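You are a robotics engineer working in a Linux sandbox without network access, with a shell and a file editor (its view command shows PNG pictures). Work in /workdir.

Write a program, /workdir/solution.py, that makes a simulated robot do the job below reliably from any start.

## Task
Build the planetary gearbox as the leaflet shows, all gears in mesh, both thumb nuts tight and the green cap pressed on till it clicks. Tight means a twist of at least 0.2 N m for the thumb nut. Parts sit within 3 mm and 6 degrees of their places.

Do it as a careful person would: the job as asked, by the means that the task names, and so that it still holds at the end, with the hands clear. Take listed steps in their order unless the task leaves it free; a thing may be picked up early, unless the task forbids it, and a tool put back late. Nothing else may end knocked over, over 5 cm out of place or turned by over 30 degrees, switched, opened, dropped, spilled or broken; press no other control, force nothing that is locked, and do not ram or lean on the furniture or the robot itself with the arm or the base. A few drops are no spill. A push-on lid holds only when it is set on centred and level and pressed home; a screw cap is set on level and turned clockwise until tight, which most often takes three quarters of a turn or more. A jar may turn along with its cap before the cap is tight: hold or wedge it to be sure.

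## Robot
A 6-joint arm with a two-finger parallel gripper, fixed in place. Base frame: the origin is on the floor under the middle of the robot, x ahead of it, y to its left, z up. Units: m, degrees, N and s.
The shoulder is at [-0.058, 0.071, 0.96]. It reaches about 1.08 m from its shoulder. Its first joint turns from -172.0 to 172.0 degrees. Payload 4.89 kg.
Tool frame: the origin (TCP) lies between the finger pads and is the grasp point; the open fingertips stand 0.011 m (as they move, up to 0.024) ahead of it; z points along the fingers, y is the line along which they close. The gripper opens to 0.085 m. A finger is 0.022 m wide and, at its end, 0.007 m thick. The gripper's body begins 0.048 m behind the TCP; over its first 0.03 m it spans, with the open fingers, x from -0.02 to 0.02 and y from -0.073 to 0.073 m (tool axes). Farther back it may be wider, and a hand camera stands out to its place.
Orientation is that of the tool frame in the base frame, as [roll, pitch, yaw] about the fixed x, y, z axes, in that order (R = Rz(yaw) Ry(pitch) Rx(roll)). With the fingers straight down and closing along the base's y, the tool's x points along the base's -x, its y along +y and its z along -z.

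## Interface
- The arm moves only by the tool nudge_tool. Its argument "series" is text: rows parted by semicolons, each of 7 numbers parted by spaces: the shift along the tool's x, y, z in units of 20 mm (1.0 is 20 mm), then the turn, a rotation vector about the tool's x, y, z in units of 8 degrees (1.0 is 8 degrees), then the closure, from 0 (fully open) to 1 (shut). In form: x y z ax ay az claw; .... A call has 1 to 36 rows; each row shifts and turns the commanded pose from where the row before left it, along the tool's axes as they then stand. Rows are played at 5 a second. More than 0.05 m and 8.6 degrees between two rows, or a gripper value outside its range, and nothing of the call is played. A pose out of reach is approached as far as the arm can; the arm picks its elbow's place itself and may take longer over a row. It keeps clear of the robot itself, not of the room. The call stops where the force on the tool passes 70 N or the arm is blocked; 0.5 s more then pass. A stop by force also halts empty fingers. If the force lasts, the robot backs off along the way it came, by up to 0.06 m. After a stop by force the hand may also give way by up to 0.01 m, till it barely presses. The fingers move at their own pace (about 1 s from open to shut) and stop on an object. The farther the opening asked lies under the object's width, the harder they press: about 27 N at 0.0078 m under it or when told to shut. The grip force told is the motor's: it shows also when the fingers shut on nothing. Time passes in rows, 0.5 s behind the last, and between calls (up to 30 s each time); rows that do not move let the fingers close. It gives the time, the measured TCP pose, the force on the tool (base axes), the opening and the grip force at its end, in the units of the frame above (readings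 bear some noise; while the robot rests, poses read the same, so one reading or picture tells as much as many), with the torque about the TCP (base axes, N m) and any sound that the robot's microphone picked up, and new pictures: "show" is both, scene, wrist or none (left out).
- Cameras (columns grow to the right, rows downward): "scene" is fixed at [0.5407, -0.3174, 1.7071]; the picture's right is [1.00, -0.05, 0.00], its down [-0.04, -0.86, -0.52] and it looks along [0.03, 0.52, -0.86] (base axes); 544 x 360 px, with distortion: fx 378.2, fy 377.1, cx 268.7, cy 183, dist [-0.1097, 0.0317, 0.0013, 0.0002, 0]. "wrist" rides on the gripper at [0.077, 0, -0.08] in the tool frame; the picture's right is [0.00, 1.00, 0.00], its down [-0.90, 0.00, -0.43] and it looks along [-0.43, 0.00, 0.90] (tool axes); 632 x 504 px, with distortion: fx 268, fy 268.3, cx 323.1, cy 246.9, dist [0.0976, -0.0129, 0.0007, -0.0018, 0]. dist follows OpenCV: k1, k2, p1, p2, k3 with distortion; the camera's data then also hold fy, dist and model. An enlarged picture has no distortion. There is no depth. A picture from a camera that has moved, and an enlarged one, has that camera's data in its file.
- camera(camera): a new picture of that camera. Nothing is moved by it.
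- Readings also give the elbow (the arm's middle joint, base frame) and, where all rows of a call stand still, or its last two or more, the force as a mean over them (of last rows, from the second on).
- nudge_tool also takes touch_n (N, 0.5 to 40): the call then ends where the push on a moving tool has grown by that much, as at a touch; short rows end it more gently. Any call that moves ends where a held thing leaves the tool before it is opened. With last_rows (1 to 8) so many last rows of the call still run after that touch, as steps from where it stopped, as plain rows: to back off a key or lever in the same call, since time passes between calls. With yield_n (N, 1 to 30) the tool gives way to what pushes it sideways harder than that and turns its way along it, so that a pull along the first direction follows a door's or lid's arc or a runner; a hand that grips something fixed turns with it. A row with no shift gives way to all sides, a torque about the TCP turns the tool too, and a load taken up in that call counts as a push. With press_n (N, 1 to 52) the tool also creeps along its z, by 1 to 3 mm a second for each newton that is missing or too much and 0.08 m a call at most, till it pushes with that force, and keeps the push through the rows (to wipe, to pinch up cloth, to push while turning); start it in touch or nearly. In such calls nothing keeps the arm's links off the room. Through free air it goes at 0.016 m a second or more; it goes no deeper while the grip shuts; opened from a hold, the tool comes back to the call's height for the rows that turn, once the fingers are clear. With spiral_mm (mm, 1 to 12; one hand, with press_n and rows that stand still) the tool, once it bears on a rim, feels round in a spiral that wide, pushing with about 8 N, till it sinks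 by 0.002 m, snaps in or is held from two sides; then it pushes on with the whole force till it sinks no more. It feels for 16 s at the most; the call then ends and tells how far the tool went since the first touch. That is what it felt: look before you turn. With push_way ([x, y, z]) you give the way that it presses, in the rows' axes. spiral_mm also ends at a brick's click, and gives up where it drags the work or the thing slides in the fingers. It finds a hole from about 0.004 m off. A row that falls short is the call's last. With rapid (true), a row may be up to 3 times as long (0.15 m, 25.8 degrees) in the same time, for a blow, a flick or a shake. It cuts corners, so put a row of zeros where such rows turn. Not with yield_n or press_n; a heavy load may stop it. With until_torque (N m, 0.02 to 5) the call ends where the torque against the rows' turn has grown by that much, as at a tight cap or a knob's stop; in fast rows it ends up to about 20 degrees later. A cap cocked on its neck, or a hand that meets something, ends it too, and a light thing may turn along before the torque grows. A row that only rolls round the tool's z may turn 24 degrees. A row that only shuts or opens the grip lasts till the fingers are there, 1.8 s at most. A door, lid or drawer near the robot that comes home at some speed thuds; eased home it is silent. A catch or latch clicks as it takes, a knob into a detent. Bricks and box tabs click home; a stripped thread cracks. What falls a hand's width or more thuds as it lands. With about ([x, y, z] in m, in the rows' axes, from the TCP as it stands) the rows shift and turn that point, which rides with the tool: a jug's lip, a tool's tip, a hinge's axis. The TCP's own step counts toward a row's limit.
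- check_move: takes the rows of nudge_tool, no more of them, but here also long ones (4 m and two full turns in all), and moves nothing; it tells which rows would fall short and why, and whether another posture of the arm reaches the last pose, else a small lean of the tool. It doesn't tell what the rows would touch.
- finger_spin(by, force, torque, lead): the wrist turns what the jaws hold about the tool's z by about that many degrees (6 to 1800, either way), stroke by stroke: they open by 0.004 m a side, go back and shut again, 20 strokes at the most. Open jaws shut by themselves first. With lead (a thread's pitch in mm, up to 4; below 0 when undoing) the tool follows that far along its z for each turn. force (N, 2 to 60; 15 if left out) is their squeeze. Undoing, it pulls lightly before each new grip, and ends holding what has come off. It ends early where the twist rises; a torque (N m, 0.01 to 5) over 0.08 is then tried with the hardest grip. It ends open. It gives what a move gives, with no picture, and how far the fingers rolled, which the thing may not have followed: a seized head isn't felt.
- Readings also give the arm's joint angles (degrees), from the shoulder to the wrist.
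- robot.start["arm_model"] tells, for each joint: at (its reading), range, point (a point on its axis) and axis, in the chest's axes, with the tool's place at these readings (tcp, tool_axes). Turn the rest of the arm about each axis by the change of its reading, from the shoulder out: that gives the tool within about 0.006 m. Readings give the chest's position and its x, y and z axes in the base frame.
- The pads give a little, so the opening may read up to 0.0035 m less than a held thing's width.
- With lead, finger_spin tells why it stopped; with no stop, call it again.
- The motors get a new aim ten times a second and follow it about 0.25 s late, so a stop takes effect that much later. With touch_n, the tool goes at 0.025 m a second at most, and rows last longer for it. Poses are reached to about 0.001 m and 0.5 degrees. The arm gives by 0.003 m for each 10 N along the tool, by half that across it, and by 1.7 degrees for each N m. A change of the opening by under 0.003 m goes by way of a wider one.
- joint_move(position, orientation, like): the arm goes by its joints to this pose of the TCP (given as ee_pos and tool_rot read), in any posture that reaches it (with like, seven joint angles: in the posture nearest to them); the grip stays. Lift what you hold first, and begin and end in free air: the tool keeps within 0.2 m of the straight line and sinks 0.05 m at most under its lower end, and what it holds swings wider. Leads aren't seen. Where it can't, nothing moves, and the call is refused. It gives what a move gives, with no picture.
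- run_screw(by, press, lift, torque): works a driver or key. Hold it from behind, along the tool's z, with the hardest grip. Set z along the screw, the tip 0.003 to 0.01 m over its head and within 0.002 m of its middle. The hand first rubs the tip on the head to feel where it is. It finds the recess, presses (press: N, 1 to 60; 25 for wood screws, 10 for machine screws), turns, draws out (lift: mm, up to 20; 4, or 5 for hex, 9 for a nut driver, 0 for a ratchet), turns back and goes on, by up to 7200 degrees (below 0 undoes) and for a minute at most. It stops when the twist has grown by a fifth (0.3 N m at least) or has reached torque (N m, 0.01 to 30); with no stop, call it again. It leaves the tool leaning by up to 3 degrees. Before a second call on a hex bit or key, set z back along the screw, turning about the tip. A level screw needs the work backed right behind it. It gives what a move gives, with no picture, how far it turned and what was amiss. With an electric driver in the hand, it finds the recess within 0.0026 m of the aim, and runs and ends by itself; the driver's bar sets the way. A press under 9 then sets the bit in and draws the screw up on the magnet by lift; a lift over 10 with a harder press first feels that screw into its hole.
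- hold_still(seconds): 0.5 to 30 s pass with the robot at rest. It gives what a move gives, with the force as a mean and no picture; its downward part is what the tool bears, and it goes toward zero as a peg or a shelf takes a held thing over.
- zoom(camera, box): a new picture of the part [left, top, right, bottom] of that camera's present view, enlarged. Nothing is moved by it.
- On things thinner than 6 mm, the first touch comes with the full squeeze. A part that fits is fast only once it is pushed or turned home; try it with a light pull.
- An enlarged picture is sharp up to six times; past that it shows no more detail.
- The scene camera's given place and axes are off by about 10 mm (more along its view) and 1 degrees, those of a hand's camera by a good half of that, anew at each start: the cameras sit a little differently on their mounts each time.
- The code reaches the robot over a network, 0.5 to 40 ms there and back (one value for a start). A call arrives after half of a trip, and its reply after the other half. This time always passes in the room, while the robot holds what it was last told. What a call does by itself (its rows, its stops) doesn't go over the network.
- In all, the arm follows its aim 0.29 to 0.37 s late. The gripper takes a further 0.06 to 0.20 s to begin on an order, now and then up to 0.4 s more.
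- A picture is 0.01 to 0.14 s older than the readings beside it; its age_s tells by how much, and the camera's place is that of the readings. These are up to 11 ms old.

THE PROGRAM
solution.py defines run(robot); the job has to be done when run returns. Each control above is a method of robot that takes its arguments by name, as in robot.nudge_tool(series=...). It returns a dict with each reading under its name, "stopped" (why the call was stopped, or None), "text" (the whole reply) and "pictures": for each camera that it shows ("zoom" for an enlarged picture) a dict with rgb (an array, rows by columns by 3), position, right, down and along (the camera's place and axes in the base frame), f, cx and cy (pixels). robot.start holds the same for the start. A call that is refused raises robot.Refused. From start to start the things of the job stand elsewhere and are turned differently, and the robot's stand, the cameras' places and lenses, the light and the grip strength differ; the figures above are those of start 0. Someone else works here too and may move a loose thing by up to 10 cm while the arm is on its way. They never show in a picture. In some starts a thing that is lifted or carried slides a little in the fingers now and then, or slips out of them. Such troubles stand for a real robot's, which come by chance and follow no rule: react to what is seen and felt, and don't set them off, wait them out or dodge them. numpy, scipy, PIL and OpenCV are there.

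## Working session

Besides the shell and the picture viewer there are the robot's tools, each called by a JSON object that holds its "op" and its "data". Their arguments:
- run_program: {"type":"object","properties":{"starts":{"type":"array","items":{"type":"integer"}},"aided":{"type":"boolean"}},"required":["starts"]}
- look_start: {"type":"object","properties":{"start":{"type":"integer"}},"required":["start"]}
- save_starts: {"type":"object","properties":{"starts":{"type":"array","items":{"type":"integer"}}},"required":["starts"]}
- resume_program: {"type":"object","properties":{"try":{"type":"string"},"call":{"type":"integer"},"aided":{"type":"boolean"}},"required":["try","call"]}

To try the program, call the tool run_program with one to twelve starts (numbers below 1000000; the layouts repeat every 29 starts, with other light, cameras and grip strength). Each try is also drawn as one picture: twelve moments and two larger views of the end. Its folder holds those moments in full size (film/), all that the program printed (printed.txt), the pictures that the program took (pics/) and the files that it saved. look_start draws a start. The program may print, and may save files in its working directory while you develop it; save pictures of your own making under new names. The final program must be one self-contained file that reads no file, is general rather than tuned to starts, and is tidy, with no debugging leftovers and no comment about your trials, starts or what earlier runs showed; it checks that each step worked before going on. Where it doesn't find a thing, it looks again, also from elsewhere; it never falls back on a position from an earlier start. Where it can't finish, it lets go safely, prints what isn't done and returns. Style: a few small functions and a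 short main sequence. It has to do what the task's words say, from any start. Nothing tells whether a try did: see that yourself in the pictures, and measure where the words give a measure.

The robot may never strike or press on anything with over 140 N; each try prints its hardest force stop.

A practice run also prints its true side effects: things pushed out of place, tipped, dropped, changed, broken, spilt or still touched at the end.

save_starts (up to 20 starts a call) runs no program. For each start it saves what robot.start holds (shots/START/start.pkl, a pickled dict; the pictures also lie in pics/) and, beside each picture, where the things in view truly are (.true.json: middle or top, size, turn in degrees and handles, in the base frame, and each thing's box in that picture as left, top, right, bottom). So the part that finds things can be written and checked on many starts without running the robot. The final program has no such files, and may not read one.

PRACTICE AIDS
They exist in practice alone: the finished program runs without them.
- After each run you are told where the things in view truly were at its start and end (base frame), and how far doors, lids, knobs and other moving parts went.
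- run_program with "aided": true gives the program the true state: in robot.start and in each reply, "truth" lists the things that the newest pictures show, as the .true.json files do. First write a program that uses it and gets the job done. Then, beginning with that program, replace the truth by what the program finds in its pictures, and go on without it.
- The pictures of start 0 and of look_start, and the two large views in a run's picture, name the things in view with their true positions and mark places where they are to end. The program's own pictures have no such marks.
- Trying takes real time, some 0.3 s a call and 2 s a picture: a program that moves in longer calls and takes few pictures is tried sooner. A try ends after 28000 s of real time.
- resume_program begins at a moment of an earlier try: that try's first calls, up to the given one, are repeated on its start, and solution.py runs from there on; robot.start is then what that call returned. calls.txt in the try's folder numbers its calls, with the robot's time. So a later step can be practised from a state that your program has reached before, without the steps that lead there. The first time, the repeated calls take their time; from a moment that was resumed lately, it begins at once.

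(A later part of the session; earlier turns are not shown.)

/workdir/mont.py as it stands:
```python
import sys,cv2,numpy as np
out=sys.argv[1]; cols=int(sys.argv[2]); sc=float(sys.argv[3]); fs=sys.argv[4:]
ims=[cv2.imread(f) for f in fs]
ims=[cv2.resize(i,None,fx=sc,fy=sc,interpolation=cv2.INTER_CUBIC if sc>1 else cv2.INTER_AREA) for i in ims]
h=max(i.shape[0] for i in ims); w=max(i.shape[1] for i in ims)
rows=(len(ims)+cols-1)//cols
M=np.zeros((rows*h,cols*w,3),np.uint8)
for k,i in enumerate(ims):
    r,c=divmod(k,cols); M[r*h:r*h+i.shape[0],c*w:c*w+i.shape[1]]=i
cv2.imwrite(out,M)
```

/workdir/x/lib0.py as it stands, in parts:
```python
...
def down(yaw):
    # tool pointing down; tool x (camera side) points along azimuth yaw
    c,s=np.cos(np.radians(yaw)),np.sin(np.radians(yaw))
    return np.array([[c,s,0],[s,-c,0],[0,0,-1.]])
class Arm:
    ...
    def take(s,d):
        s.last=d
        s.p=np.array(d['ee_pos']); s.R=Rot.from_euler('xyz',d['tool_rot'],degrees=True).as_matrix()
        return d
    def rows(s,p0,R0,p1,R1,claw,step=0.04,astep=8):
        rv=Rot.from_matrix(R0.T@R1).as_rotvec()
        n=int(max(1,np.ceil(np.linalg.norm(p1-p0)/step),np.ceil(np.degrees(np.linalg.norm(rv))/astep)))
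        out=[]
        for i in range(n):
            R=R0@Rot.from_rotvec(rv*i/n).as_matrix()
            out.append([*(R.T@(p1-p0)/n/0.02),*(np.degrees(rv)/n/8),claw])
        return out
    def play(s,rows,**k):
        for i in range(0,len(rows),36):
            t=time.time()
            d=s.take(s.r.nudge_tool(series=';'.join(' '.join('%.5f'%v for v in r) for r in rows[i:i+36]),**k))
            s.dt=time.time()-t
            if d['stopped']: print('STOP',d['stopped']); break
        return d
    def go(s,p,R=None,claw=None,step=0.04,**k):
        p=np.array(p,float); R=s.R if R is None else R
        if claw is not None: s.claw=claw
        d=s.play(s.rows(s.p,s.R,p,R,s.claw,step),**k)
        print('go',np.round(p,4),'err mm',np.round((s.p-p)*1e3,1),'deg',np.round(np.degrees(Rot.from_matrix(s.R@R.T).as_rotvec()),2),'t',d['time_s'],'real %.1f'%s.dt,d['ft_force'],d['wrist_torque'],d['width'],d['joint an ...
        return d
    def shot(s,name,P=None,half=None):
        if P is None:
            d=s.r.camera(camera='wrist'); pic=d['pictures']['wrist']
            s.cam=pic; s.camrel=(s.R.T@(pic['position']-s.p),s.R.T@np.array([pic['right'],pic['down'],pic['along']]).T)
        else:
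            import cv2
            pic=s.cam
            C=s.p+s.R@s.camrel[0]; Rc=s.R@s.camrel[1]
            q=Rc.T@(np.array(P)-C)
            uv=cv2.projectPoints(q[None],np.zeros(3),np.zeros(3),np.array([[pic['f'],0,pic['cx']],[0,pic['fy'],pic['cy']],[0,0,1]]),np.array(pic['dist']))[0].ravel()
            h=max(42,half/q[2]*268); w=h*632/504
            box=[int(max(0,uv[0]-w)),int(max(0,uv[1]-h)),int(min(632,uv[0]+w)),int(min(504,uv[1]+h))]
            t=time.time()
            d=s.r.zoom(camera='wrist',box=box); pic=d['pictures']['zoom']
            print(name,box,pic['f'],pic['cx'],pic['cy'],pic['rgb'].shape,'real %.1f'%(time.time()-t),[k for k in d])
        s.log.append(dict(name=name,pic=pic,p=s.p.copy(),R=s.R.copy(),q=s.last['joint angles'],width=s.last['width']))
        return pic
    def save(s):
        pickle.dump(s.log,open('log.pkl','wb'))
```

View /workdir/v/a.png

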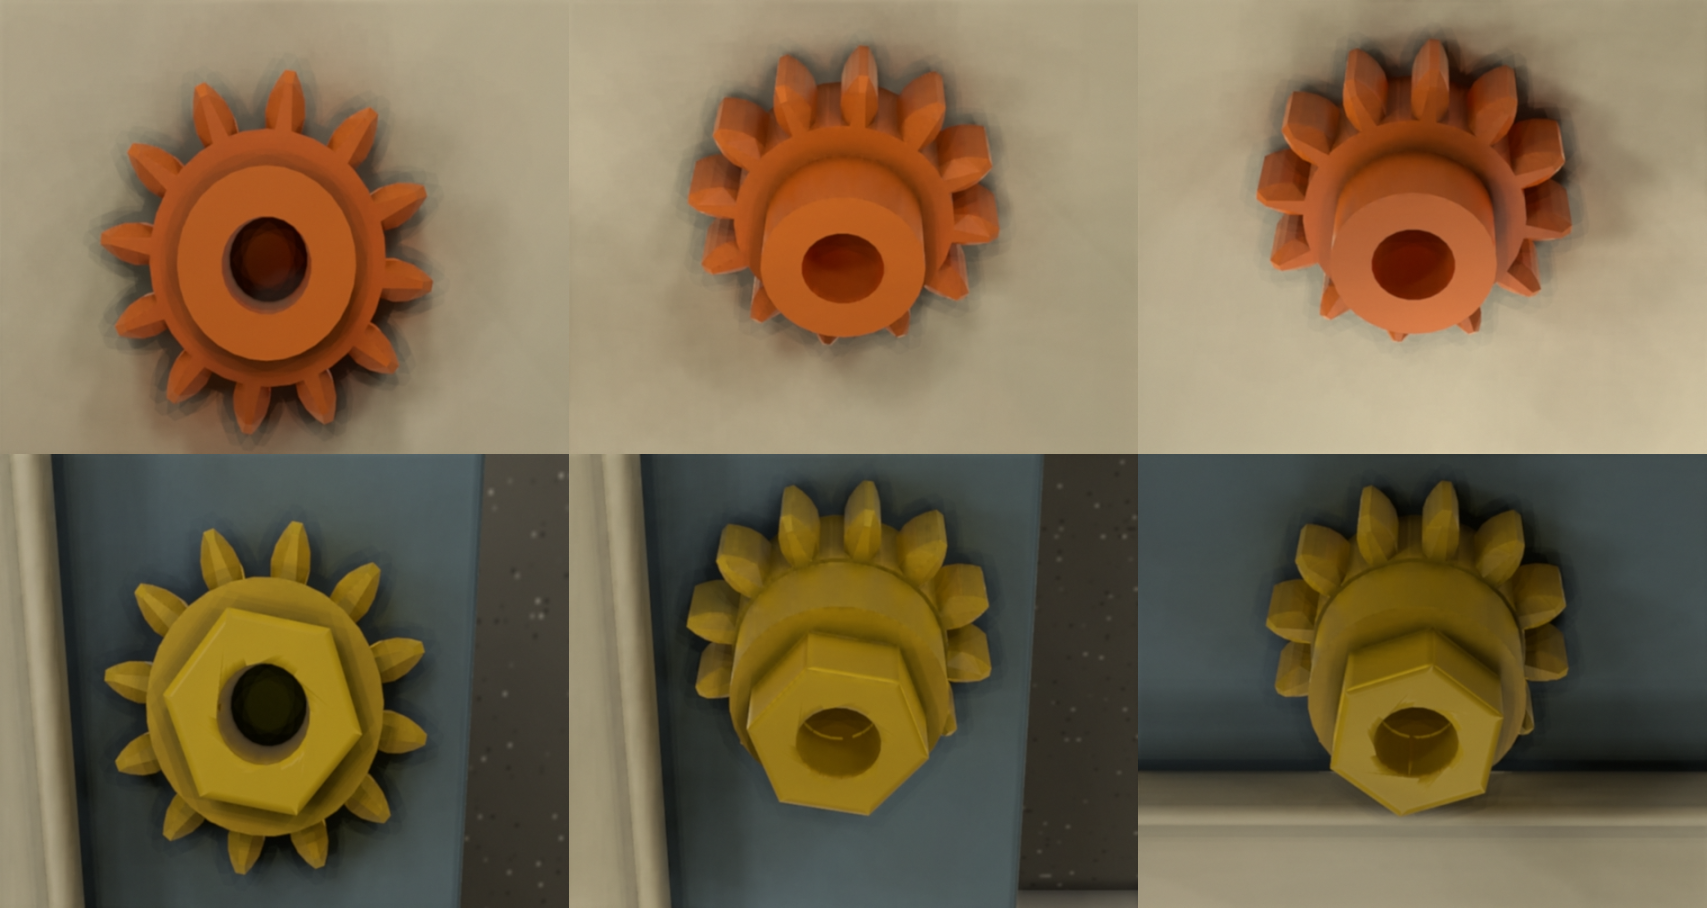

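View /workdir/v/b.png

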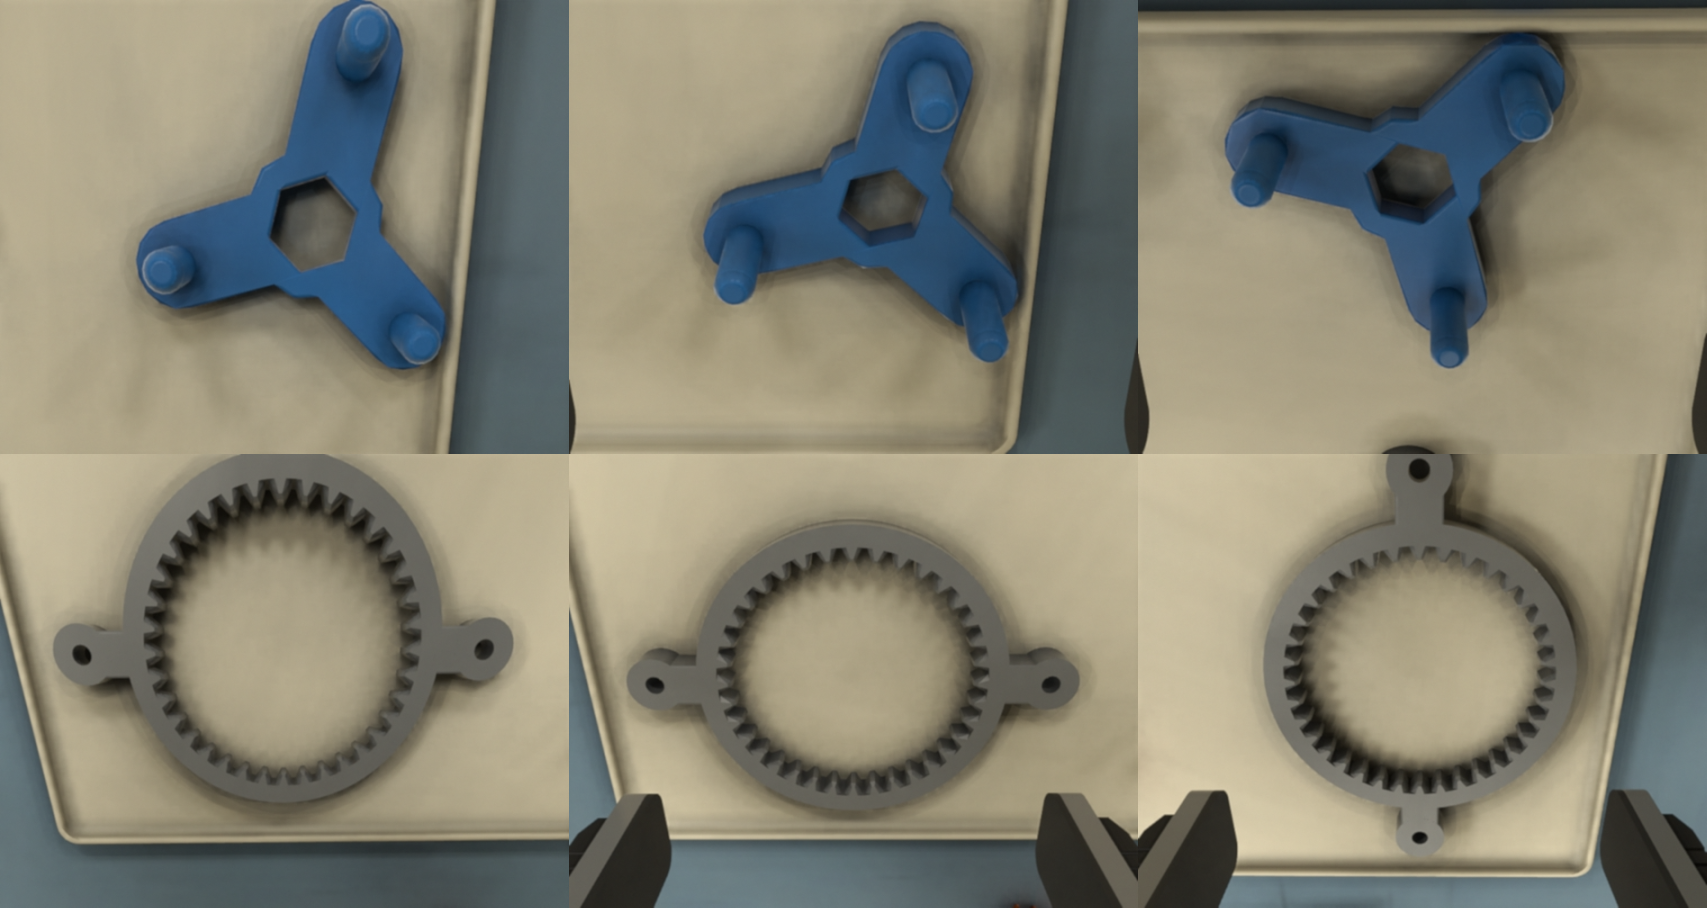

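View /workdir/v/c.png

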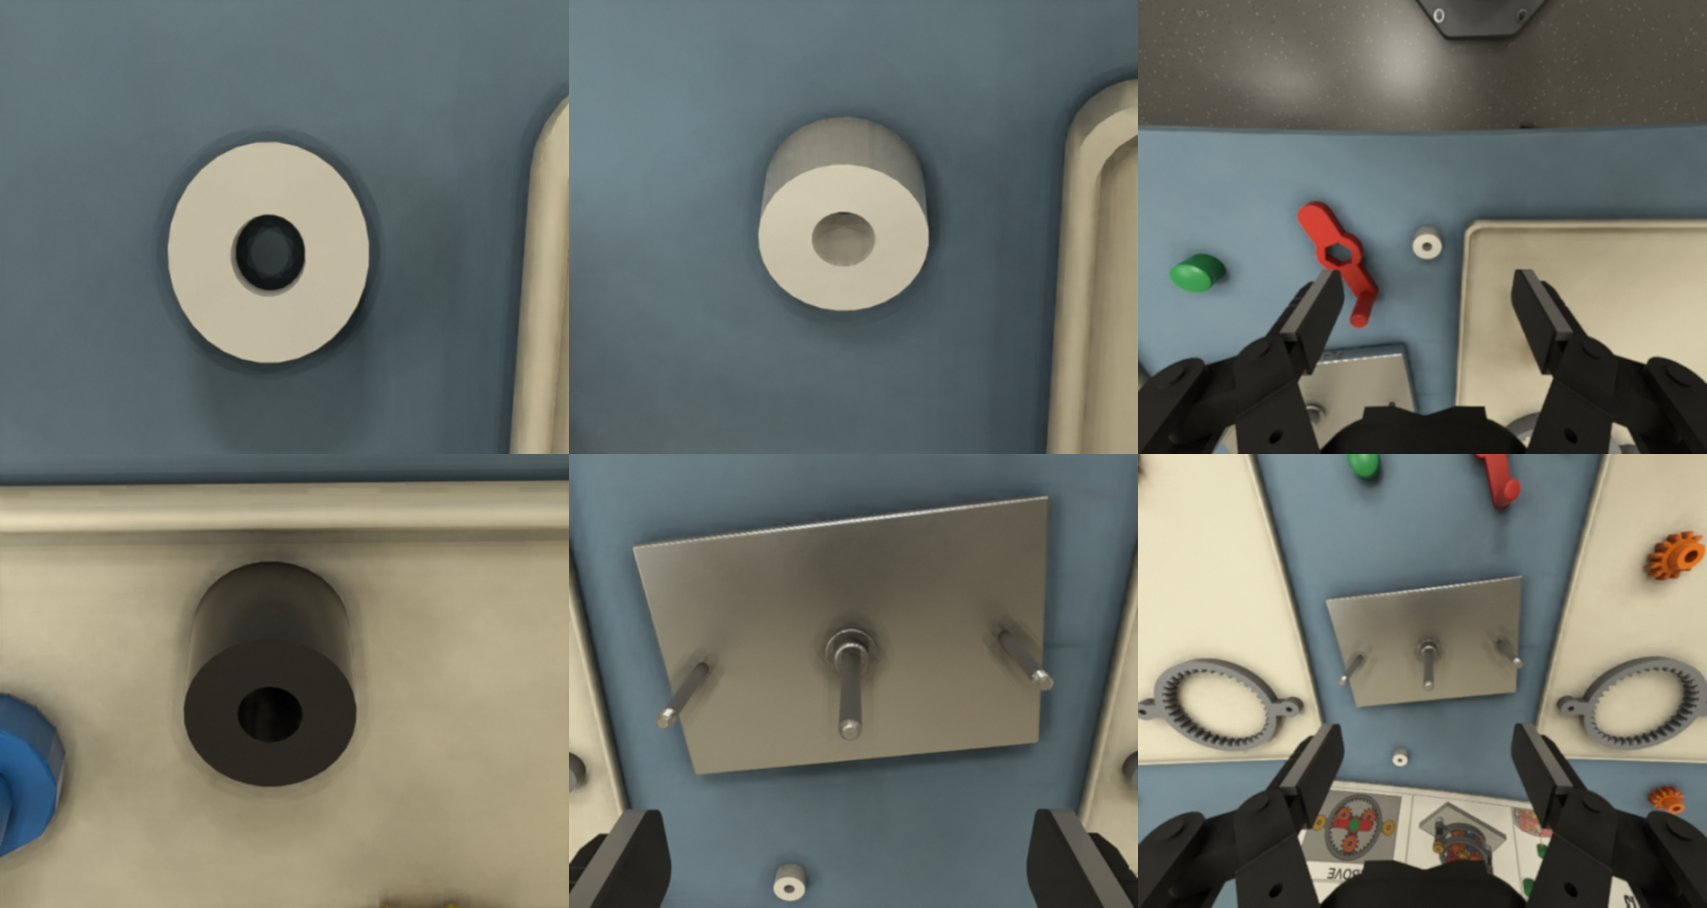

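```bash
cd /workdir; cat > x/e2.py <<'E'
def run(robot):
    a=Arm(robot); a.shot('start')
    R=down(225); p=np.array([0.60,0.26,0.90])
    a.go(p,R)
    def rep(tag,d):
        a.take(d); print(tag,np.round((a.p-p)*1e3,1),np.round(np.degrees(Rot.from_matrix(a.R@R.T).as_rotvec()),2),d['time_s'],d['ft_force'],d['wrist_torque'],d['joint angles'])
    for i in range(3): rep('hold',robot.hold_still(seconds=0.5))
    for i in range(4): rep('zero',robot.nudge_tool(series='0 0 0 0 0 0 0'))
    print(a.last['text'])
    for i in range(2): rep('zero5',robot.nudge_tool(series=';'.join(['0 0 0 0 0 0 0']*5)))
    for i in range(8): rep('z+.2',robot.nudge_tool(series='0 0 0.01 0 0 0 0'))
    for i in range(8): rep('z+1',robot.nudge_tool(series='0 0 0.05 0 0 0 0'))
    for i in range(6): rep('z+5',robot.nudge_tool(series=';'.join(['0 0 0.05 0 0 0 0']*5)))
    for i in range(6): rep('z-5',robot.nudge_tool(series=';'.join(['0 0 -0.05 0 0 0 0']*5+['0 0 0 0 0 0 0']*4)))
    for i in range(6): rep('z+5 touch',robot.nudge_tool(series=';'.join(['0 0 0.05 0 0 0 0']*5),touch_n=4))
    print(a.last['text'])
    for i in range(10): a.go(p,R)
    def look(name,P,yaw,h,half,off=0.077):
        R=down(yaw); P=np.array(P)
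        p=P-R[:,0]*off+[0,0,h]
        a.go([a.p[0],a.p[1],max(a.p[2],0.88)])
        a.go([p[0],p[1],max(p[2],0.88)],R)
        a.go(p,R); a.take(robot.hold_still(seconds=0.5))
        a.shot(name,P,half)
    sc=robot.start['pictures']['scene']
    def back(u,v,z):
        r=sc['right']*(u-378.1)/1677.4+sc['down']*(v+9.1)/1677.4+sc['along']
        return sc['position']+r*(z-sc['position'][2])/r[2]
    off=np.array([0.426,0.229,0.751])-back((875-707)/1.3,65/1.3,0.751)
    try:
        for name,P,h,half in [('crank',back((968-707)/1.3,128/1.3,0.746)+off,0.06,0.055),('cap',back((1118-707)/1.3,215/1.3,0.75)+off,0.05,0.022),('nut',back((1195-707)/1.3,423/1.3,0.75)+off,0.05,0.022)]:
            look(name,P,225,h,half)
            look(name,P,225,h,half,0.0)
            look(name,P,135,h,half,0.0)
        B=np.array([0.613,0.273,0.785]); u=np.array([np.cos(np.radians(-39)),np.sin(np.radians(-39)),0])
        for yaw,off,h in ((231,-0.09,0.02),(231,0.077,0.09),(141,0.0,0.09)):
            look('base',B,yaw,h,0.08,off)
            a.shot('shaft',B+[0,0,0.035],0.02); a.shot('boss',B+[0,0,-0.03],0.02); a.shot('postA',B+u*0.07+[0,0,0.025],0.02); a.shot('postB',B-u*0.07+[0,0,0.025],0.02)
        R=down(225)@Rot.from_euler('y',-35,degrees=True).as_matrix()
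        a.go([0.62,0.28,0.98],down(225)); a.go([0.66,0.32,0.98],R); a.shot('leaf')
        for v in (60,160,260):
            for u_ in (130,250,370):
                robot.zoom(camera='wrist',box=[u_,v,u_+140,v+112])
    finally:
        a.save()
E
cat x/lib0.py x/e2.py > solution.py
```

```text
(no output)
```

{"op": "run_program", "data": {"starts": [0], "aided": true}}

```text
start 0: the program ran to its end; ended at 144 s after 139 calls; force stops 0; side effects: none; picture: runs/004_start0/film.png
truly, at the start (base frame, m): gearbox base middle [0.613, 0.273, 0.785], turned -39.0 degrees; planet carrier middle [0.398, 0.587, 0.758], turned -120.0 degrees; short spacer middle [0.742, 0.35, 0.745], turned 7.0 degrees; short spacer middle [0.426, 0.229, 0.745], turned -129.0 degrees; ring gear middle [0.503, 0.477, 0.749], turned -45.0 degrees; planet gear middle [0.545, 0.631, 0.75], turned 22.0 degrees; planet gear middle [0.42, 0.359, 0.754], turned 158.0 degrees; planet gear middle [0.238, 0.366, 0.75], turned -2.0 degrees; sun gear middle [0.243, 0.522, 0.754], turned -86.0 degrees; planet carrier middle [0.793, -0.082, 0.758], turned -49.0 degrees; long spacer middle [0.723, -0.064, 0.753], turned 163.0 degrees; long spacer middle [0.823, 0.291, 0.749], turned 109.0 degrees; ring gear middle [0.817, 0.163, 0.749], turned -45.0 degrees; planet gear middle [0.904, -0.05, 0.75], turned 167.0 degrees; planet gear middle [0.667, 0.019, 0.754], turned -48.0 degrees; planet gear middle [1.031, 0.135, 0.75], turned -63.0 degrees
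truly, at the end (base frame, m): gearbox base middle [0.613, 0.273, 0.785], turned -39.0 degrees; short spacer middle [0.742, 0.35, 0.745], turned 7.0 degrees; short spacer middle [0.426, 0.229, 0.745], turned -129.0 degrees; ring gear middle [0.503, 0.477, 0.749], turned -45.0 degrees; planet gear middle [0.545, 0.631, 0.75], turned 22.0 degrees; sun gear middle [0.243, 0.522, 0.754], turned -86.0 degrees; planet carrier middle [0.793, -0.082, 0.758], turned -49.0 degrees; long spacer middle [0.723, -0.064, 0.753], turned 163.0 degrees; long spacer middle [0.823, 0.291, 0.749], turned 109.0 degrees; ring gear middle [0.817, 0.163, 0.749], turned -45.0 degrees; planet gear middle [0.904, -0.05, 0.75], turned 167.0 degrees; planet gear middle [0.667, 0.019, 0.754], turned -48.0 degrees; planet gear middle [1.031, 0.135, 0.75], turned -63.0 degrees; sun gear middle [0.75, -0.013, 0.758], turned 31.0 degrees; hand crank middle [0.473, 0.197, 0.755], turned 67.0 degrees; thumb nut middle [0.327, 0.544, 0.751], turned -107.0 degrees
852 [17.8, 33.5, 0.0, 86.6, 120.3, 90.1, -33.1]
base [150, 0, 500, 255] 501.7 311.7 449.6 (504, 632, 3) real 1.0 ['stopped', 'text', '1.87 times; it has an f, cx and cy of its own', 'truth', 'pictures']
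shaft [271, 72, 381, 160] 1560.2 298.7 992.7 (504, 632, 3) real 0.7 ['stopped', 'text', '5.82 times; it has an f, cx and cy of its own', 'truth', 'pictures']
boss [272, 74, 378, 158] 1619.1 303.9 1020.9 (504, 632, 3) real 0.7 ['stopped', 'text', '6.04 times; it has an f, cx and cy of its own', 'truth', 'pictures']
postA [123, 71, 229, 155] 1667.8 1183.5 1045.4 (504, 632, 3) real 0.7 ['stopped', 'text', '6.22 times; it has an f, cx and cy of its own', 'truth', 'pictures']
postB [423, 70, 528, 154] 1670.9 -589.6 1054.0 (504, 632, 3) real 0.7 ['stopped', 'text', '6.23 times; it has an f, cx and cy of its own', 'truth', 'pictures']
go [0.6617 0.3327 0.88  ] err mm [-0.2 -0.8 -0.6] deg [0. 0. 0.] t 133.7 real 0.5 [0.6, 0.4, -0.2] [-0.01, 0.02, -0.03] 0.0852 [17.7, 33.2, 0.0, 86.6, 120.0, 90.1, -33.1]
go [0.613 0.273 0.88 ] err mm [-1.4 -2.8  0.1] deg [ 0.02 -0.14  0.2 ] t 136.8 real 2.3 [0.6, 0.6, -0.5] [0.01, 0.0, -0.01] 0.0852 [13.5, 24.7, 0.0, 100.2, 125.1, 90.0, 52.3]
go [0.613 0.273 0.875] err mm [0.1 0.8 0.9] deg [ 0.02 -0.14  0.3 ] t 137.6 real 0.6 [0.4, -0.3, -0.4] [-0.03, -0.03, 0.02] 0.0852 [13.8, 25.3, 0.0, 99.9, 125.4, 90.1, 52.5]
base [179, 127, 467, 357] 598.4 315.3 262.7 (504, 632, 3) real 1.0 ['stopped', 'text', '2.23 times; it has an f, cx and cy of its own', 'truth', 'pictures']
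shaft [271, 225, 376, 309] 1617.7 313.1 132.0 (504, 632, 3) real 0.7 ['stopped', 'text', '6.04 times; it has an f, cx and cy of its own', 'truth', 'pictures']
boss [270, 184, 376, 268] 1604.0 316.1 376.1 (504, 632, 3) real 0.7 ['stopped', 'text', '5.99 times; it has an f, cx and cy of its own', 'truth', 'pictures']
postA [270, 304, 375, 388] 1626.2 319.1 -336.1 (504, 632, 3) real 0.6 ['stopped', 'text', '6.07 times; it has an f, cx and cy of its own', 'truth', 'pictures']
postB [272, 91, 377, 175] 1629.8 306.9 928.4 (504, 632, 3) real 0.6 ['stopped', 'text', '6.08 times; it has an f, cx and cy of its own', 'truth', 'pictures']
go [0.62 0.28 0.98] err mm [ 3.8 -0.8  0.8] deg [ 0.    0.14 -0.5 ] t 141.6 real 1.3 [-0.1, 0.0, -0.4] [-0.04, 0.03, 0.0] 0.0852 [14.0, 20.3, 0.0, 90.0, 110.1, 89.9, -30.5]
go [0.66 0.32 0.98] err mm [-3.1  1.3 -1.2] deg [-0.1   0.33  0.01] t 143.3 real 1.2 [-0.2, -0.5, -0.4] [-0.01, -0.02, 0.01] 0.0852 [9.9, 17.9, 0.0, 109.0, 156.4, 70.8, -29.9]
```

```bash
cd /workdir; cut -c1-190 runs/004*/printed.txt | head -82
```

```text
go [0.6  0.26 0.9 ] err mm [ 0.3 -1.7  0. ] deg [0.07 0.07 0.  ] t 3.5 real 1.7 [-0.3, 0.4, 0.2] [0.0, -0.02, 0.01] 0.0852 [12.6, 21.4, 0.0, 101.6, 122.9, 89.9, -32.4]
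hold [ 0.  -1.5  0.2] [ 0.07 -0.07 -0.1 ] 4.5 [-0.6, 1.1, 0.3] [0.03, 0.0, -0.03] [12.6, 21.4, 0.0, 101.7, 123.1, 89.9, -32.3]
hold [ 0.  -1.5  0.2] [ 0.07 -0.07 -0.1 ] 5.5 [-0.1, -0.1, -0.7] [-0.01, 0.0, -0.02] [12.6, 21.4, 0.0, 101.7, 123.1, 89.9, -32.3]
hold [ 0.  -1.5  0.2] [ 0.07 -0.07 -0.1 ] 6.6 [-0.2, 0.3, -0.2] [0.0, -0.01, 0.0] [12.6, 21.4, 0.0, 101.7, 123.1, 89.9, -32.3]
zero [ 0.  -1.5  0.2] [ 0.07 -0.07 -0.1 ] 7.5 [-0.4, -0.4, 0.3] [-0.01, -0.02, 0.01] [12.6, 21.4, 0.0, 101.7, 123.1, 89.9, -32.3]
zero [ 0.  -1.5  0.2] [ 0.07 -0.07 -0.1 ] 8.3 [-0.4, 0.7, -1.0] [-0.01, 0.0, -0.01] [12.6, 21.4, 0.0, 101.7, 123.1, 89.9, -32.3]
zero [ 0.  -1.5  0.2] [ 0.07 -0.07 -0.1 ] 9.2 [-0.2, -0.3, 0.2] [0.0, -0.01, 0.01] [12.6, 21.4, 0.0, 101.7, 123.1, 89.9, -32.3]
zero [ 0.  -1.5  0.2] [ 0.07 -0.07 -0.1 ] 10.1 [0.2, -0.5, 0.5] [0.02, 0.04, -0.01] [12.6, 21.4, 0.0, 101.7, 123.1, 89.9, -32.3]
time_s: 10.1
ee_pos: [0.6, 0.2585, 0.9002]
tool_rot: [-180.0, 0.1, -135.1]
ft_force: [0.2, -0.5, 0.5]
mean force: [-0.12, -0.14, 0.22]
wrist_torque: [0.02, 0.04, -0.01]
width: 0.0852
grip_force: 0.1
joint angles: [12.6, 21.4, 0.0, 101.7, 123.1, 89.9, -32.3]
elbow: [0.2084, 0.041, 1.3572]
joints allow a turn about the tool's z of: [200.0, -140.0]
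chest position: [0.0, -0.0001, 0.9599]
chest axes: [[1.0, 0.0, 0.0], [0.0, 1.0, 0.0], [0.0, 0.0, 1.0]]
zero5 [ 0.  -1.5  0.2] [ 0.07 -0.07 -0.1 ] 11.8 [0.8, -0.5, -0.3] [0.0, -0.02, -0.02] [12.6, 21.4, 0.0, 101.7, 123.1, 89.9, -32.3]
zero5 [ 0.  -1.5  0.2] [ 0.07 -0.07 -0.1 ] 13.5 [-0.5, 0.0, 0.0] [-0.02, 0.0, 0.01] [12.6, 21.4, 0.0, 101.7, 123.1, 89.9, -32.3]
z+.2 [ 0.  -1.5  0.2] [ 0.07 -0.07 -0.1 ] 14.4 [-0.2, 0.1, -0.9] [0.02, 0.0, -0.02] [12.6, 21.4, 0.0, 101.7, 123.1, 89.9, -32.3]
z+.2 [ 0.2 -1.4 -1.1] [ 0.07 -0.07 -0.1 ] 15.2 [0.1, 0.4, 0.1] [0.0, -0.02, 0.0] [12.6, 21.4, 0.0, 101.7, 123.2, 89.9, -32.3]
z+.2 [ 0.2 -1.4 -1. ] [ 0.07 -0.07 -0.1 ] 16.1 [0.0, -0.4, 0.1] [-0.01, -0.01, 0.04] [12.6, 21.4, 0.0, 101.7, 123.2, 89.9, -32.3]
z+.2 [ 0.3 -0.3 -0.8] [ 0.07 -0.07 -0.1 ] 17.0 [-0.1, -0.5, -0.2] [0.01, 0.02, -0.03] [12.7, 21.5, 0.0, 101.7, 123.2, 89.9, -32.2]
z+.2 [ 0.3 -0.3 -0.8] [ 0.07 -0.07 -0.1 ] 17.9 [0.3, 0.5, 0.5] [-0.01, 0.0, -0.01] [12.7, 21.5, 0.0, 101.7, 123.2, 89.9, -32.2]
z+.2 [ 0.3 -0.3 -0.8] [ 0.07 -0.07 -0.1 ] 18.8 [0.4, -0.4, -0.2] [0.0, 0.02, 0.0] [12.7, 21.5, 0.0, 101.7, 123.2, 89.9, -32.2]
z+.2 [ 0.3 -0.3 -2. ] [ 0.07 -0.07 -0.1 ] 19.7 [-0.4, -0.9, -0.5] [-0.01, -0.02, 0.0] [12.7, 21.6, 0.0, 101.7, 123.4, 89.9, -32.2]
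z+.2 [ 0.3 -1.4 -1.9] [ 0.07 -0.07 -0.1 ] 20.6 [-0.6, 0.3, 0.3] [0.01, 0.0, 0.01] [12.6, 21.5, 0.0, 101.8, 123.4, 89.9, -32.3]
z+1 [-1.  -1.2 -2.9] [ 0.07 -0.07 -0.1 ] 21.4 [-0.8, -0.3, -0.1] [-0.01, -0.01, 0.02] [12.7, 21.5, 0.0, 102.0, 123.6, 89.9, -32.3]
z+1 [-0.9 -1.2 -2.9] [ 0.07 -0.07 -0.1 ] 22.3 [-0.7, -0.2, -0.1] [-0.02, -0.01, 0.01] [12.7, 21.5, 0.0, 102.0, 123.6, 89.9, -32.3]
z+1 [ 0.1 -0.1 -4.1] [ 0.07 -0.07 -0.1 ] 23.2 [-0.6, 0.9, 0.0] [0.01, -0.01, 0.01] [12.7, 21.7, 0.0, 101.8, 123.6, 89.9, -32.2]
z+1 [ 0.2 -0.3 -5.8] [ 0.07 -0.07 -0.1 ] 24.1 [0.4, 0.7, 0.0] [-0.03, -0.01, 0.01] [12.7, 21.9, 0.0, 102.0, 123.9, 89.9, -32.2]
z+1 [ 0.2 -0.3 -5.8] [ 0.07 -0.07 -0.1 ] 25.0 [-0.4, 0.1, -0.4] [0.0, 0.02, -0.02] [12.7, 21.9, 0.0, 102.0, 123.9, 89.9, -32.2]
z+1 [ 0.1 -0.2 -6.9] [ 0.07 -0.07 -0.1 ] 25.9 [-0.4, 0.5, 0.1] [0.0, 0.02, 0.01] [12.7, 21.9, 0.0, 102.0, 124.0, 89.9, -32.2]
z+1 [ 0.1 -0.1 -8.8] [ 0.07 -0.07 -0.1 ] 26.8 [0.0, 0.1, 0.4] [-0.02, 0.0, 0.02] [12.7, 22.1, 0.0, 102.2, 124.3, 89.9, -32.2]
z+1 [-0.5 -0.2 -9.7] [ 0.07 -0.07 -0.1 ] 27.6 [-0.6, 0.4, -0.5] [0.05, 0.0, 0.0] [12.8, 22.1, 0.0, 102.3, 124.5, 89.9, -32.2]
z+5 [ -0.5  -0.1 -13.8] [ 0.07 -0.07 -0.1 ] 29.3 [-1.6, -0.7, -0.5] [0.0, 0.02, -0.01] [12.8, 22.4, 0.0, 102.5, 125.0, 89.9, -32.2]
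z+5 [ -0.6   0.  -19.5] [ 0.14 -0.   -0.1 ] 31.0 [0.0, 0.4, 0.0] [0.02, 0.0, 0.01] [12.8, 22.9, 0.0, 102.9, 125.8, 89.9, -32.2]
z+5 [ -0.1  -1.2 -25.2] [ 0.07 -0.07 -0.1 ] 32.7 [-0.1, 0.5, -0.9] [0.0, 0.0, -0.01] [12.7, 23.3, 0.0, 103.3, 126.6, 89.9, -32.3]
z+5 [ -0.2  -0.1 -29.8] [ 0.07 -0.07 -0.1 ] 34.4 [-0.3, 0.9, -0.7] [0.01, -0.03, 0.0] [12.8, 23.8, 0.0, 103.4, 127.2, 89.9, -32.2]
z+5 [ -0.4  -0.4 -34.8] [ 0.07 -0.07 -0.1 ] 36.1 [-0.6, -1.2, 1.0] [-0.01, 0.0, 0.03] [12.7, 24.1, 0.0, 103.7, 127.9, 89.9, -32.2]
z+5 [ -0.4  -0.9 -39.5] [ 0.07 -0.07 -0.1 ] 37.7 [-0.8, 0.1, 0.2] [-0.03, 0.01, 0.02] [12.7, 24.5, 0.0, 104.0, 128.6, 89.9, -32.3]
z-5 [  0.4  -0.7 -35.6] [ 0.07 -0.07 -0.1 ] 40.2 [0.0, 0.6, 0.8] [0.02, 0.0, 0.01] [12.7, 24.3, 0.0, 103.7, 128.0, 89.9, -32.3]
z-5 [ -0.6  -0.2 -30. ] [ 0.07 -0.07 -0.1 ] 42.7 [0.3, -0.1, 0.3] [0.0, 0.01, 0.0] [12.8, 23.7, 0.0, 103.5, 127.3, 89.9, -32.2]
z-5 [ -0.5  -0.1 -25.4] [ 0.07 -0.07 -0.1 ] 45.2 [-0.5, 0.5, -0.5] [-0.01, 0.02, 0.0] [12.8, 23.4, 0.0, 103.2, 126.6, 89.9, -32.2]
z-5 [  0.   -0.9 -19.6] [ 0.07 -0.07 -0.1 ] 47.7 [-0.1, -0.6, 0.5] [0.02, 0.02, 0.0] [12.7, 22.9, 0.0, 102.9, 125.8, 89.9, -32.3]
z-5 [ -0.5   0.2 -15.2] [ 0.07 -0.07 -0.1 ] 50.2 [-0.2, 0.4, 0.2] [0.0, 0.02, 0.01] [12.8, 22.6, 0.0, 102.6, 125.2, 89.9, -32.2]
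z-5 [-0.5 -0.8 -9.8] [ 0.07 -0.07 -0.1 ] 52.6 [-0.1, 0.6, -0.1] [-0.06, -0.03, 0.0] [12.7, 22.1, 0.0, 102.4, 124.5, 89.9, -32.3]
z+5 touch [ -0.5  -0.9 -14.5] [ 0.07 -0.07 -0.1 ] 54.3 [0.8, 1.1, -0.8] [-0.03, 0.02, -0.01] [12.7, 22.5, 0.0, 102.6, 125.2, 89.9, -32.2]
z+5 touch [  0.5   0.3 -19.3] [ 0.14 -0.   -0.1 ] 56.0 [-0.3, 0.5, 0.4] [-0.03, -0.04, 0.03] [12.8, 23.0, 0.0, 102.7, 125.7, 89.9, -32.2]
z+5 touch [ -0.2  -0.6 -24.1] [ 0.07 -0.07 -0.1 ] 57.7 [-0.1, -1.2, 0.6] [0.0, 0.02, 0.0] [12.7, 23.3, 0.0, 103.1, 126.5, 89.9, -32.3]
z+5 touch [  0.1  -0.7 -29.8] [ 0.07 -0.07 -0.1 ] 59.4 [0.2, -0.1, 0.0] [0.0, 0.0, -0.02] [12.7, 23.7, 0.0, 103.4, 127.2, 89.9, -32.3]
z+5 touch [ -0.5  -0.7 -34.9] [ 0.07 -0.07 -0.1 ] 61.1 [-0.6, 0.0, 0.4] [0.04, 0.01, 0.05] [12.7, 24.2, 0.0, 103.7, 127.9, 89.9, -32.2]
z+5 touch [  0.9  -0.7 -39.9] [ 0.07 -0.07 -0.1 ] 62.8 [1.0, -0.4, -0.1] [0.02, 0.01, -0.04] [12.7, 24.7, 0.0, 103.8, 128.6, 89.9, -32.3]
time_s: 62.8
ee_pos: [0.6009, 0.2593, 0.8601]
tool_rot: [-180.0, 0.1, -135.1]
ft_force: [1.0, -0.4, -0.1]
wrist_torque: [0.02, 0.01, -0.04]
width: 0.0852
grip_force: 0.0
joint angles: [12.7, 24.7, 0.0, 103.8, 128.6, 89.9, -32.3]
elbow: [0.2322, 0.0441, 1.3492]
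joints allow a turn about the tool's z of: [200.0, -140.0]
chest position: [0.0, -0.0001, 0.9599]
chest axes: [[1.0, 0.0, 0.0], [0.0, 1.0, 0.0], [0.0, 0.0, 1.0]]
go [0.6  0.26 0.9 ] err mm [-0.8 -1.8 -2.2] deg [ 0.07 -0.07 -0.1 ] t 63.6 real 1.1 [-0.5, 0.3, 0.6] [-0.01, -0.01, -0.01] 0.0852 [12.6, 21.4, 0.0, 102.0, 123.6, 89.9, -32.4]
go [0.6  0.26 0.9 ] err mm [0.5 0.4 0.7] deg [ 0.07 -0.07 -0.1 ] t 64.5 real 0.5 [0.0, 0.2, 0.1] [-0.01, 0.01, 0.0] 0.0852 [12.8, 21.4, 0.0, 101.4, 122.9, 89.9, -32.2]
go [0.6  0.26 0.9 ] err mm [-0.5  0.5  0.7] deg [-0.42 -0.    0.5 ] t 65.4 real 0.5 [-0.5, -0.3, -0.7] [0.03, 0.01, -0.04] 0.0852 [13.0, 21.4, 0.0, 101.4, 122.8, 90.4, -32.4]
go [0.6  0.26 0.9 ] err mm [-0.5  1.3  1.8] deg [ 0.07 -0.07 -0.1 ] t 66.3 real 0.5 [0.7, -0.1, -0.2] [0.04, 0.03, 0.01] 0.0852 [12.9, 21.3, 0.0, 101.5, 122.8, 89.9, -32.0]
go [0.6  0.26 0.9 ] err mm [ 0.6 -0.1 -1.2] deg [ 0.14  0.42 -0.  ] t 67.2 real 0.5 [-0.1, -0.4, 0.1] [-0.01, -0.01, 0.01] 0.0852 [12.7, 21.7, 0.0, 101.2, 122.5, 89.8, -32.3]
go [0.6  0.26 0.9 ] err mm [-0.7  0.5  0.7] deg [ 0.07 -0.07  0.  ] t 68.1 real 0.5 [-0.3, -0.6, 0.0] [-0.03, -0.01, -0.04] 0.0852 [12.8, 21.3, 0.0, 101.7, 123.1, 89.9, -32.2]
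go [0.6  0.26 0.9 ] err mm [ 0.5  0.4 -0.4] deg [ 0.07 -0.07  0.  ] t 69.0 real 1.0 [0.3, -0.3, 1.2] [-0.03, 0.04, -0.02] 0.0852 [12.8, 21.5, 0.0, 101.5, 123.1, 89.9, -32.2]
go [0.6  0.26 0.9 ] err mm [ 0.5 -0.9 -0.5] deg [ 0.07 -0.07  0.  ] t 69.8 real 0.4 [0.6, 0.3, 0.1] [0.01, 0.02, -0.01] 0.0852 [12.7, 21.5, 0.0, 101.6, 123.2, 89.9, -32.3]
go [0.6  0.26 0.9 ] err mm [ 0.4  0.4 -0.3] deg [ 0.07 -0.07  0.  ] t 70.7 real 0.4 [-0.5, -0.2, 0.0] [0.02, -0.02, 0.02] 0.0852 [12.8, 21.5, 0.0, 101.5, 123.1, 89.9, -32.2]
go [0.6  0.26 0.9 ] err mm [-0.5 -0.7  0.4] deg [-0.42 -0.    0.  ] t 71.8 real 0.5 [-0.3, 0.2, -0.6] [0.02, 0.0, 0.02] 0.0852 [12.9, 21.4, 0.0, 101.5, 122.8, 90.4, -32.0]
go [0.5995 0.2593 0.9004] err mm [ 0.  -0.1  0. ] deg [0. 0. 0.] t 72.7 real 0.5 [-0.1, -0.4, -0.1] [0.0, 0.04, -0.03] 0.0852 [12.9, 21.4, 0.0, 101.5, 122.8, 90.4, -32.1]
go [0.5267 0.2481 0.88  ] err mm [0.7 1.  0.5] deg [ 0.14 -0.14 -0.1 ] t 73.7 real 0.5 [0.2, -0.8, 0.2] [-0.01, -0.02, -0.03] 0.0852 [13.4, 14.8, 0.0, 114.5, 129.5, 89.9, -31.6]
go [0.5267 0.2481 0.806 ] err mm [-3.6 -3.2  1.1] deg [ 0.    0.28 -0.1 ] t 74.8 real 1.1 [-0.2, 0.8, 0.5] [0.01, 0.02, 0.02] 0.0852 [13.0, 22.1, 0.0, 118.8, 140.7, 89.9, -31.9]
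```

```bash
cd /workdir; P=runs/004_start0/pics; ls $P | grep png | tr '\n' ' '; python3 mont.py v/a.png 3 0.75 $P/00[2-9]_zoom.png $P/010_zoom.png;  python3 mont.py v/b.png 4 0.65 $P/01[1234678]_zoom.png $P/019_zoom.png $P/02[1234]_zoom.png; python3 mont.py v/c.png 3 0.85 $P/02[789]_zoom.png $P/03*_zoom.png; python3 -c "
import cv2; i=cv2.imread('v/c.png'); cv2.imwrite('v/c.png',i[::-1,::-1])"
cat > x/e3.py <<'E'
def run(robot):
    a=Arm(robot)
    def cgo(tag,p,R,step=0.04,extra=0,**k):
        p=np.array(p,float)
        d=a.play(a.rows(a.cp,a.cR,p,R,0,step)+[[0]*7]*extra,**k); a.cp,a.cR=p,R
        rep(tag)
    def rep(tag):
        print(tag,'err',np.round((a.p-a.cp)*1e3,1),np.round(np.degrees(Rot.from_matrix(a.R@a.cR.T).as_rotvec()),2),'pos',np.round((a.p-p0)*1e3,1),a.last['time_s'])
    R=down(225); p0=np.array([0.60,0.26,0.90])
    cgo('big',p0,R,extra=2)
    for i in range(1,16): cgo('x+',p0+[i*2e-4,0,0],R)
    for i in range(14,-1,-1): cgo('x-',p0+[i*2e-4,0,0],R)
    rng=np.random.default_rng(0)
    for i in range(5):
        cgo('out',p0+rng.normal(size=3)*0.004,R); cgo('back',p0,R)
    for st in (0.01,0.005,0.002):
        for i in range(3): cgo('dn%g'%st,p0-[0,0,0.00999*(i+1)],R,st)
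        cgo('up',p0,R)
    for i in range(4):
        cgo('far',p0+[-0.1,rng.uniform(-.2,.2),0.02],down(225+rng.uniform(-60,60))); cgo('back',p0,R,extra=2)
    for i in range(8):
        p=p0+rng.normal(size=3)*(0.0005 if i>3 else 0.01); t=time.time()
        a.take(robot.joint_move(position=list(p),orientation=[180,0,-135])); a.cp=p; rep('jm %.1f'%(time.time()-t))
    print(a.last['text'])
    for i in range(3): cgo('dn',a.cp-[0,0,0.005],R,0.002)
    for i in range(8): cgo('rot',a.cp,down(225+0.2*(i+1)))
E
cat x/lib0.py x/e3.py > solution.py
```

```text
000_scene.png 000_wrist.png 001_wrist.png 073_zoom.png 079_zoom.png 085_zoom.png 091_zoom.png 097_zoom.png 103_zoom.png 109_zoom.png 115_zoom.png 121_zoom.png 127_zoom.png 128_zoom.png 129_zoom.png 130_zoom.png 131_zoom.png 136_zoom.png 137_zoom.png 138_zoom.png 139_zoom.png 140_zoom.png 146_zoom.png 147_zoom.png 148_zoom.png 149_zoom.png 150_zoom.png 154_wrist.png 155_zoom.png 156_zoom.png 157_zoom.png 158_zoom.png 159_zoom.png 160_zoom.png 161_zoom.png 162_zoom.png 163_zoom.png [ WARN:0@0.007] global loadsave.cpp:275 findDecoder imread_('runs/004_start0/pics/00[2-9]_zoom.png'): can't open/read file: check file path/integrity
[ WARN:0@0.007] global loadsave.cpp:275 findDecoder imread_('runs/004_start0/pics/010_zoom.png'): can't open/read file: check file path/integrity
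Traceback (most recent call last):
  File "/workdir/mont.py", line 4, in <module>
    ims=[cv2.resize(i,None,fx=sc,fy=sc,interpolation=cv2.INTER_CUBIC if sc>1 else cv2.INTER_AREA) for i in ims]
         ~~~~~~~~~~^^^^^^^^^^^^^^^^^^^^^^^^^^^^^^^^^^^^^^^^^^^^^^^^^^^^^^^^^^^^^^^^^^^^^^^^^^^^^^
cv2.error: OpenCV(4.12.0) /io/opencv/modules/imgproc/src/resize.cpp:4208: error: (-215:Assertion failed) !ssize.empty() in function 'resize'

[ WARN:0@0.006] global loadsave.cpp:275 findDecoder imread_('runs/004_start0/pics/01[1234678]_zoom.png'): can't open/read file: check file path/integrity
[ WARN:0@0.006] global loadsave.cpp:275 findDecoder imread_('runs/004_start0/pics/019_zoom.png'): can't open/read file: check file path/integrity
[ WARN:0@0.006] global loadsave.cpp:275 findDecoder imread_('runs/004_start0/pics/02[1234]_zoom.png'): can't open/read file: check file path/integrity
Traceback (most recent call last):
  File "/workdir/mont.py", line 4, in <module>
    ims=[cv2.resize(i,None,fx=sc,fy=sc,interpolation=cv2.INTER_CUBIC if sc>1 else cv2.INTER_AREA) for i in ims]
         ~~~~~~~~~~^^^^^^^^^^^^^^^^^^^^^^^^^^^^^^^^^^^^^^^^^^^^^^^^^^^^^^^^^^^^^^^^^^^^^^^^^^^^^^
cv2.error: OpenCV(4.12.0) /io/opencv/modules/imgproc/src/resize.cpp:4208: error: (-215:Assertion failed) !ssize.empty() in function 'resize'

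[ WARN:0@0.006] global loadsave.cpp:275 findDecoder imread_('runs/004_start0/pics/02[789]_zoom.png'): can't open/read file: check file path/integrity
[ WARN:0@0.006] global loadsave.cpp:275 findDecoder imread_('runs/004_start0/pics/03*_zoom.png'): can't open/read file: check file path/integrity
Traceback (most recent call last):
  File "/workdir/mont.py", line 4, in <module>
    ims=[cv2.resize(i,None,fx=sc,fy=sc,interpolation=cv2.INTER_CUBIC if sc>1 else cv2.INTER_AREA) for i in ims]
         ~~~~~~~~~~^^^^^^^^^^^^^^^^^^^^^^^^^^^^^^^^^^^^^^^^^^^^^^^^^^^^^^^^^^^^^^^^^^^^^^^^^^^^^^
cv2.error: OpenCV(4.12.0) /io/opencv/modules/imgproc/src/resize.cpp:4208: error: (-215:Assertion failed) !ssize.empty() in function 'resize'
```

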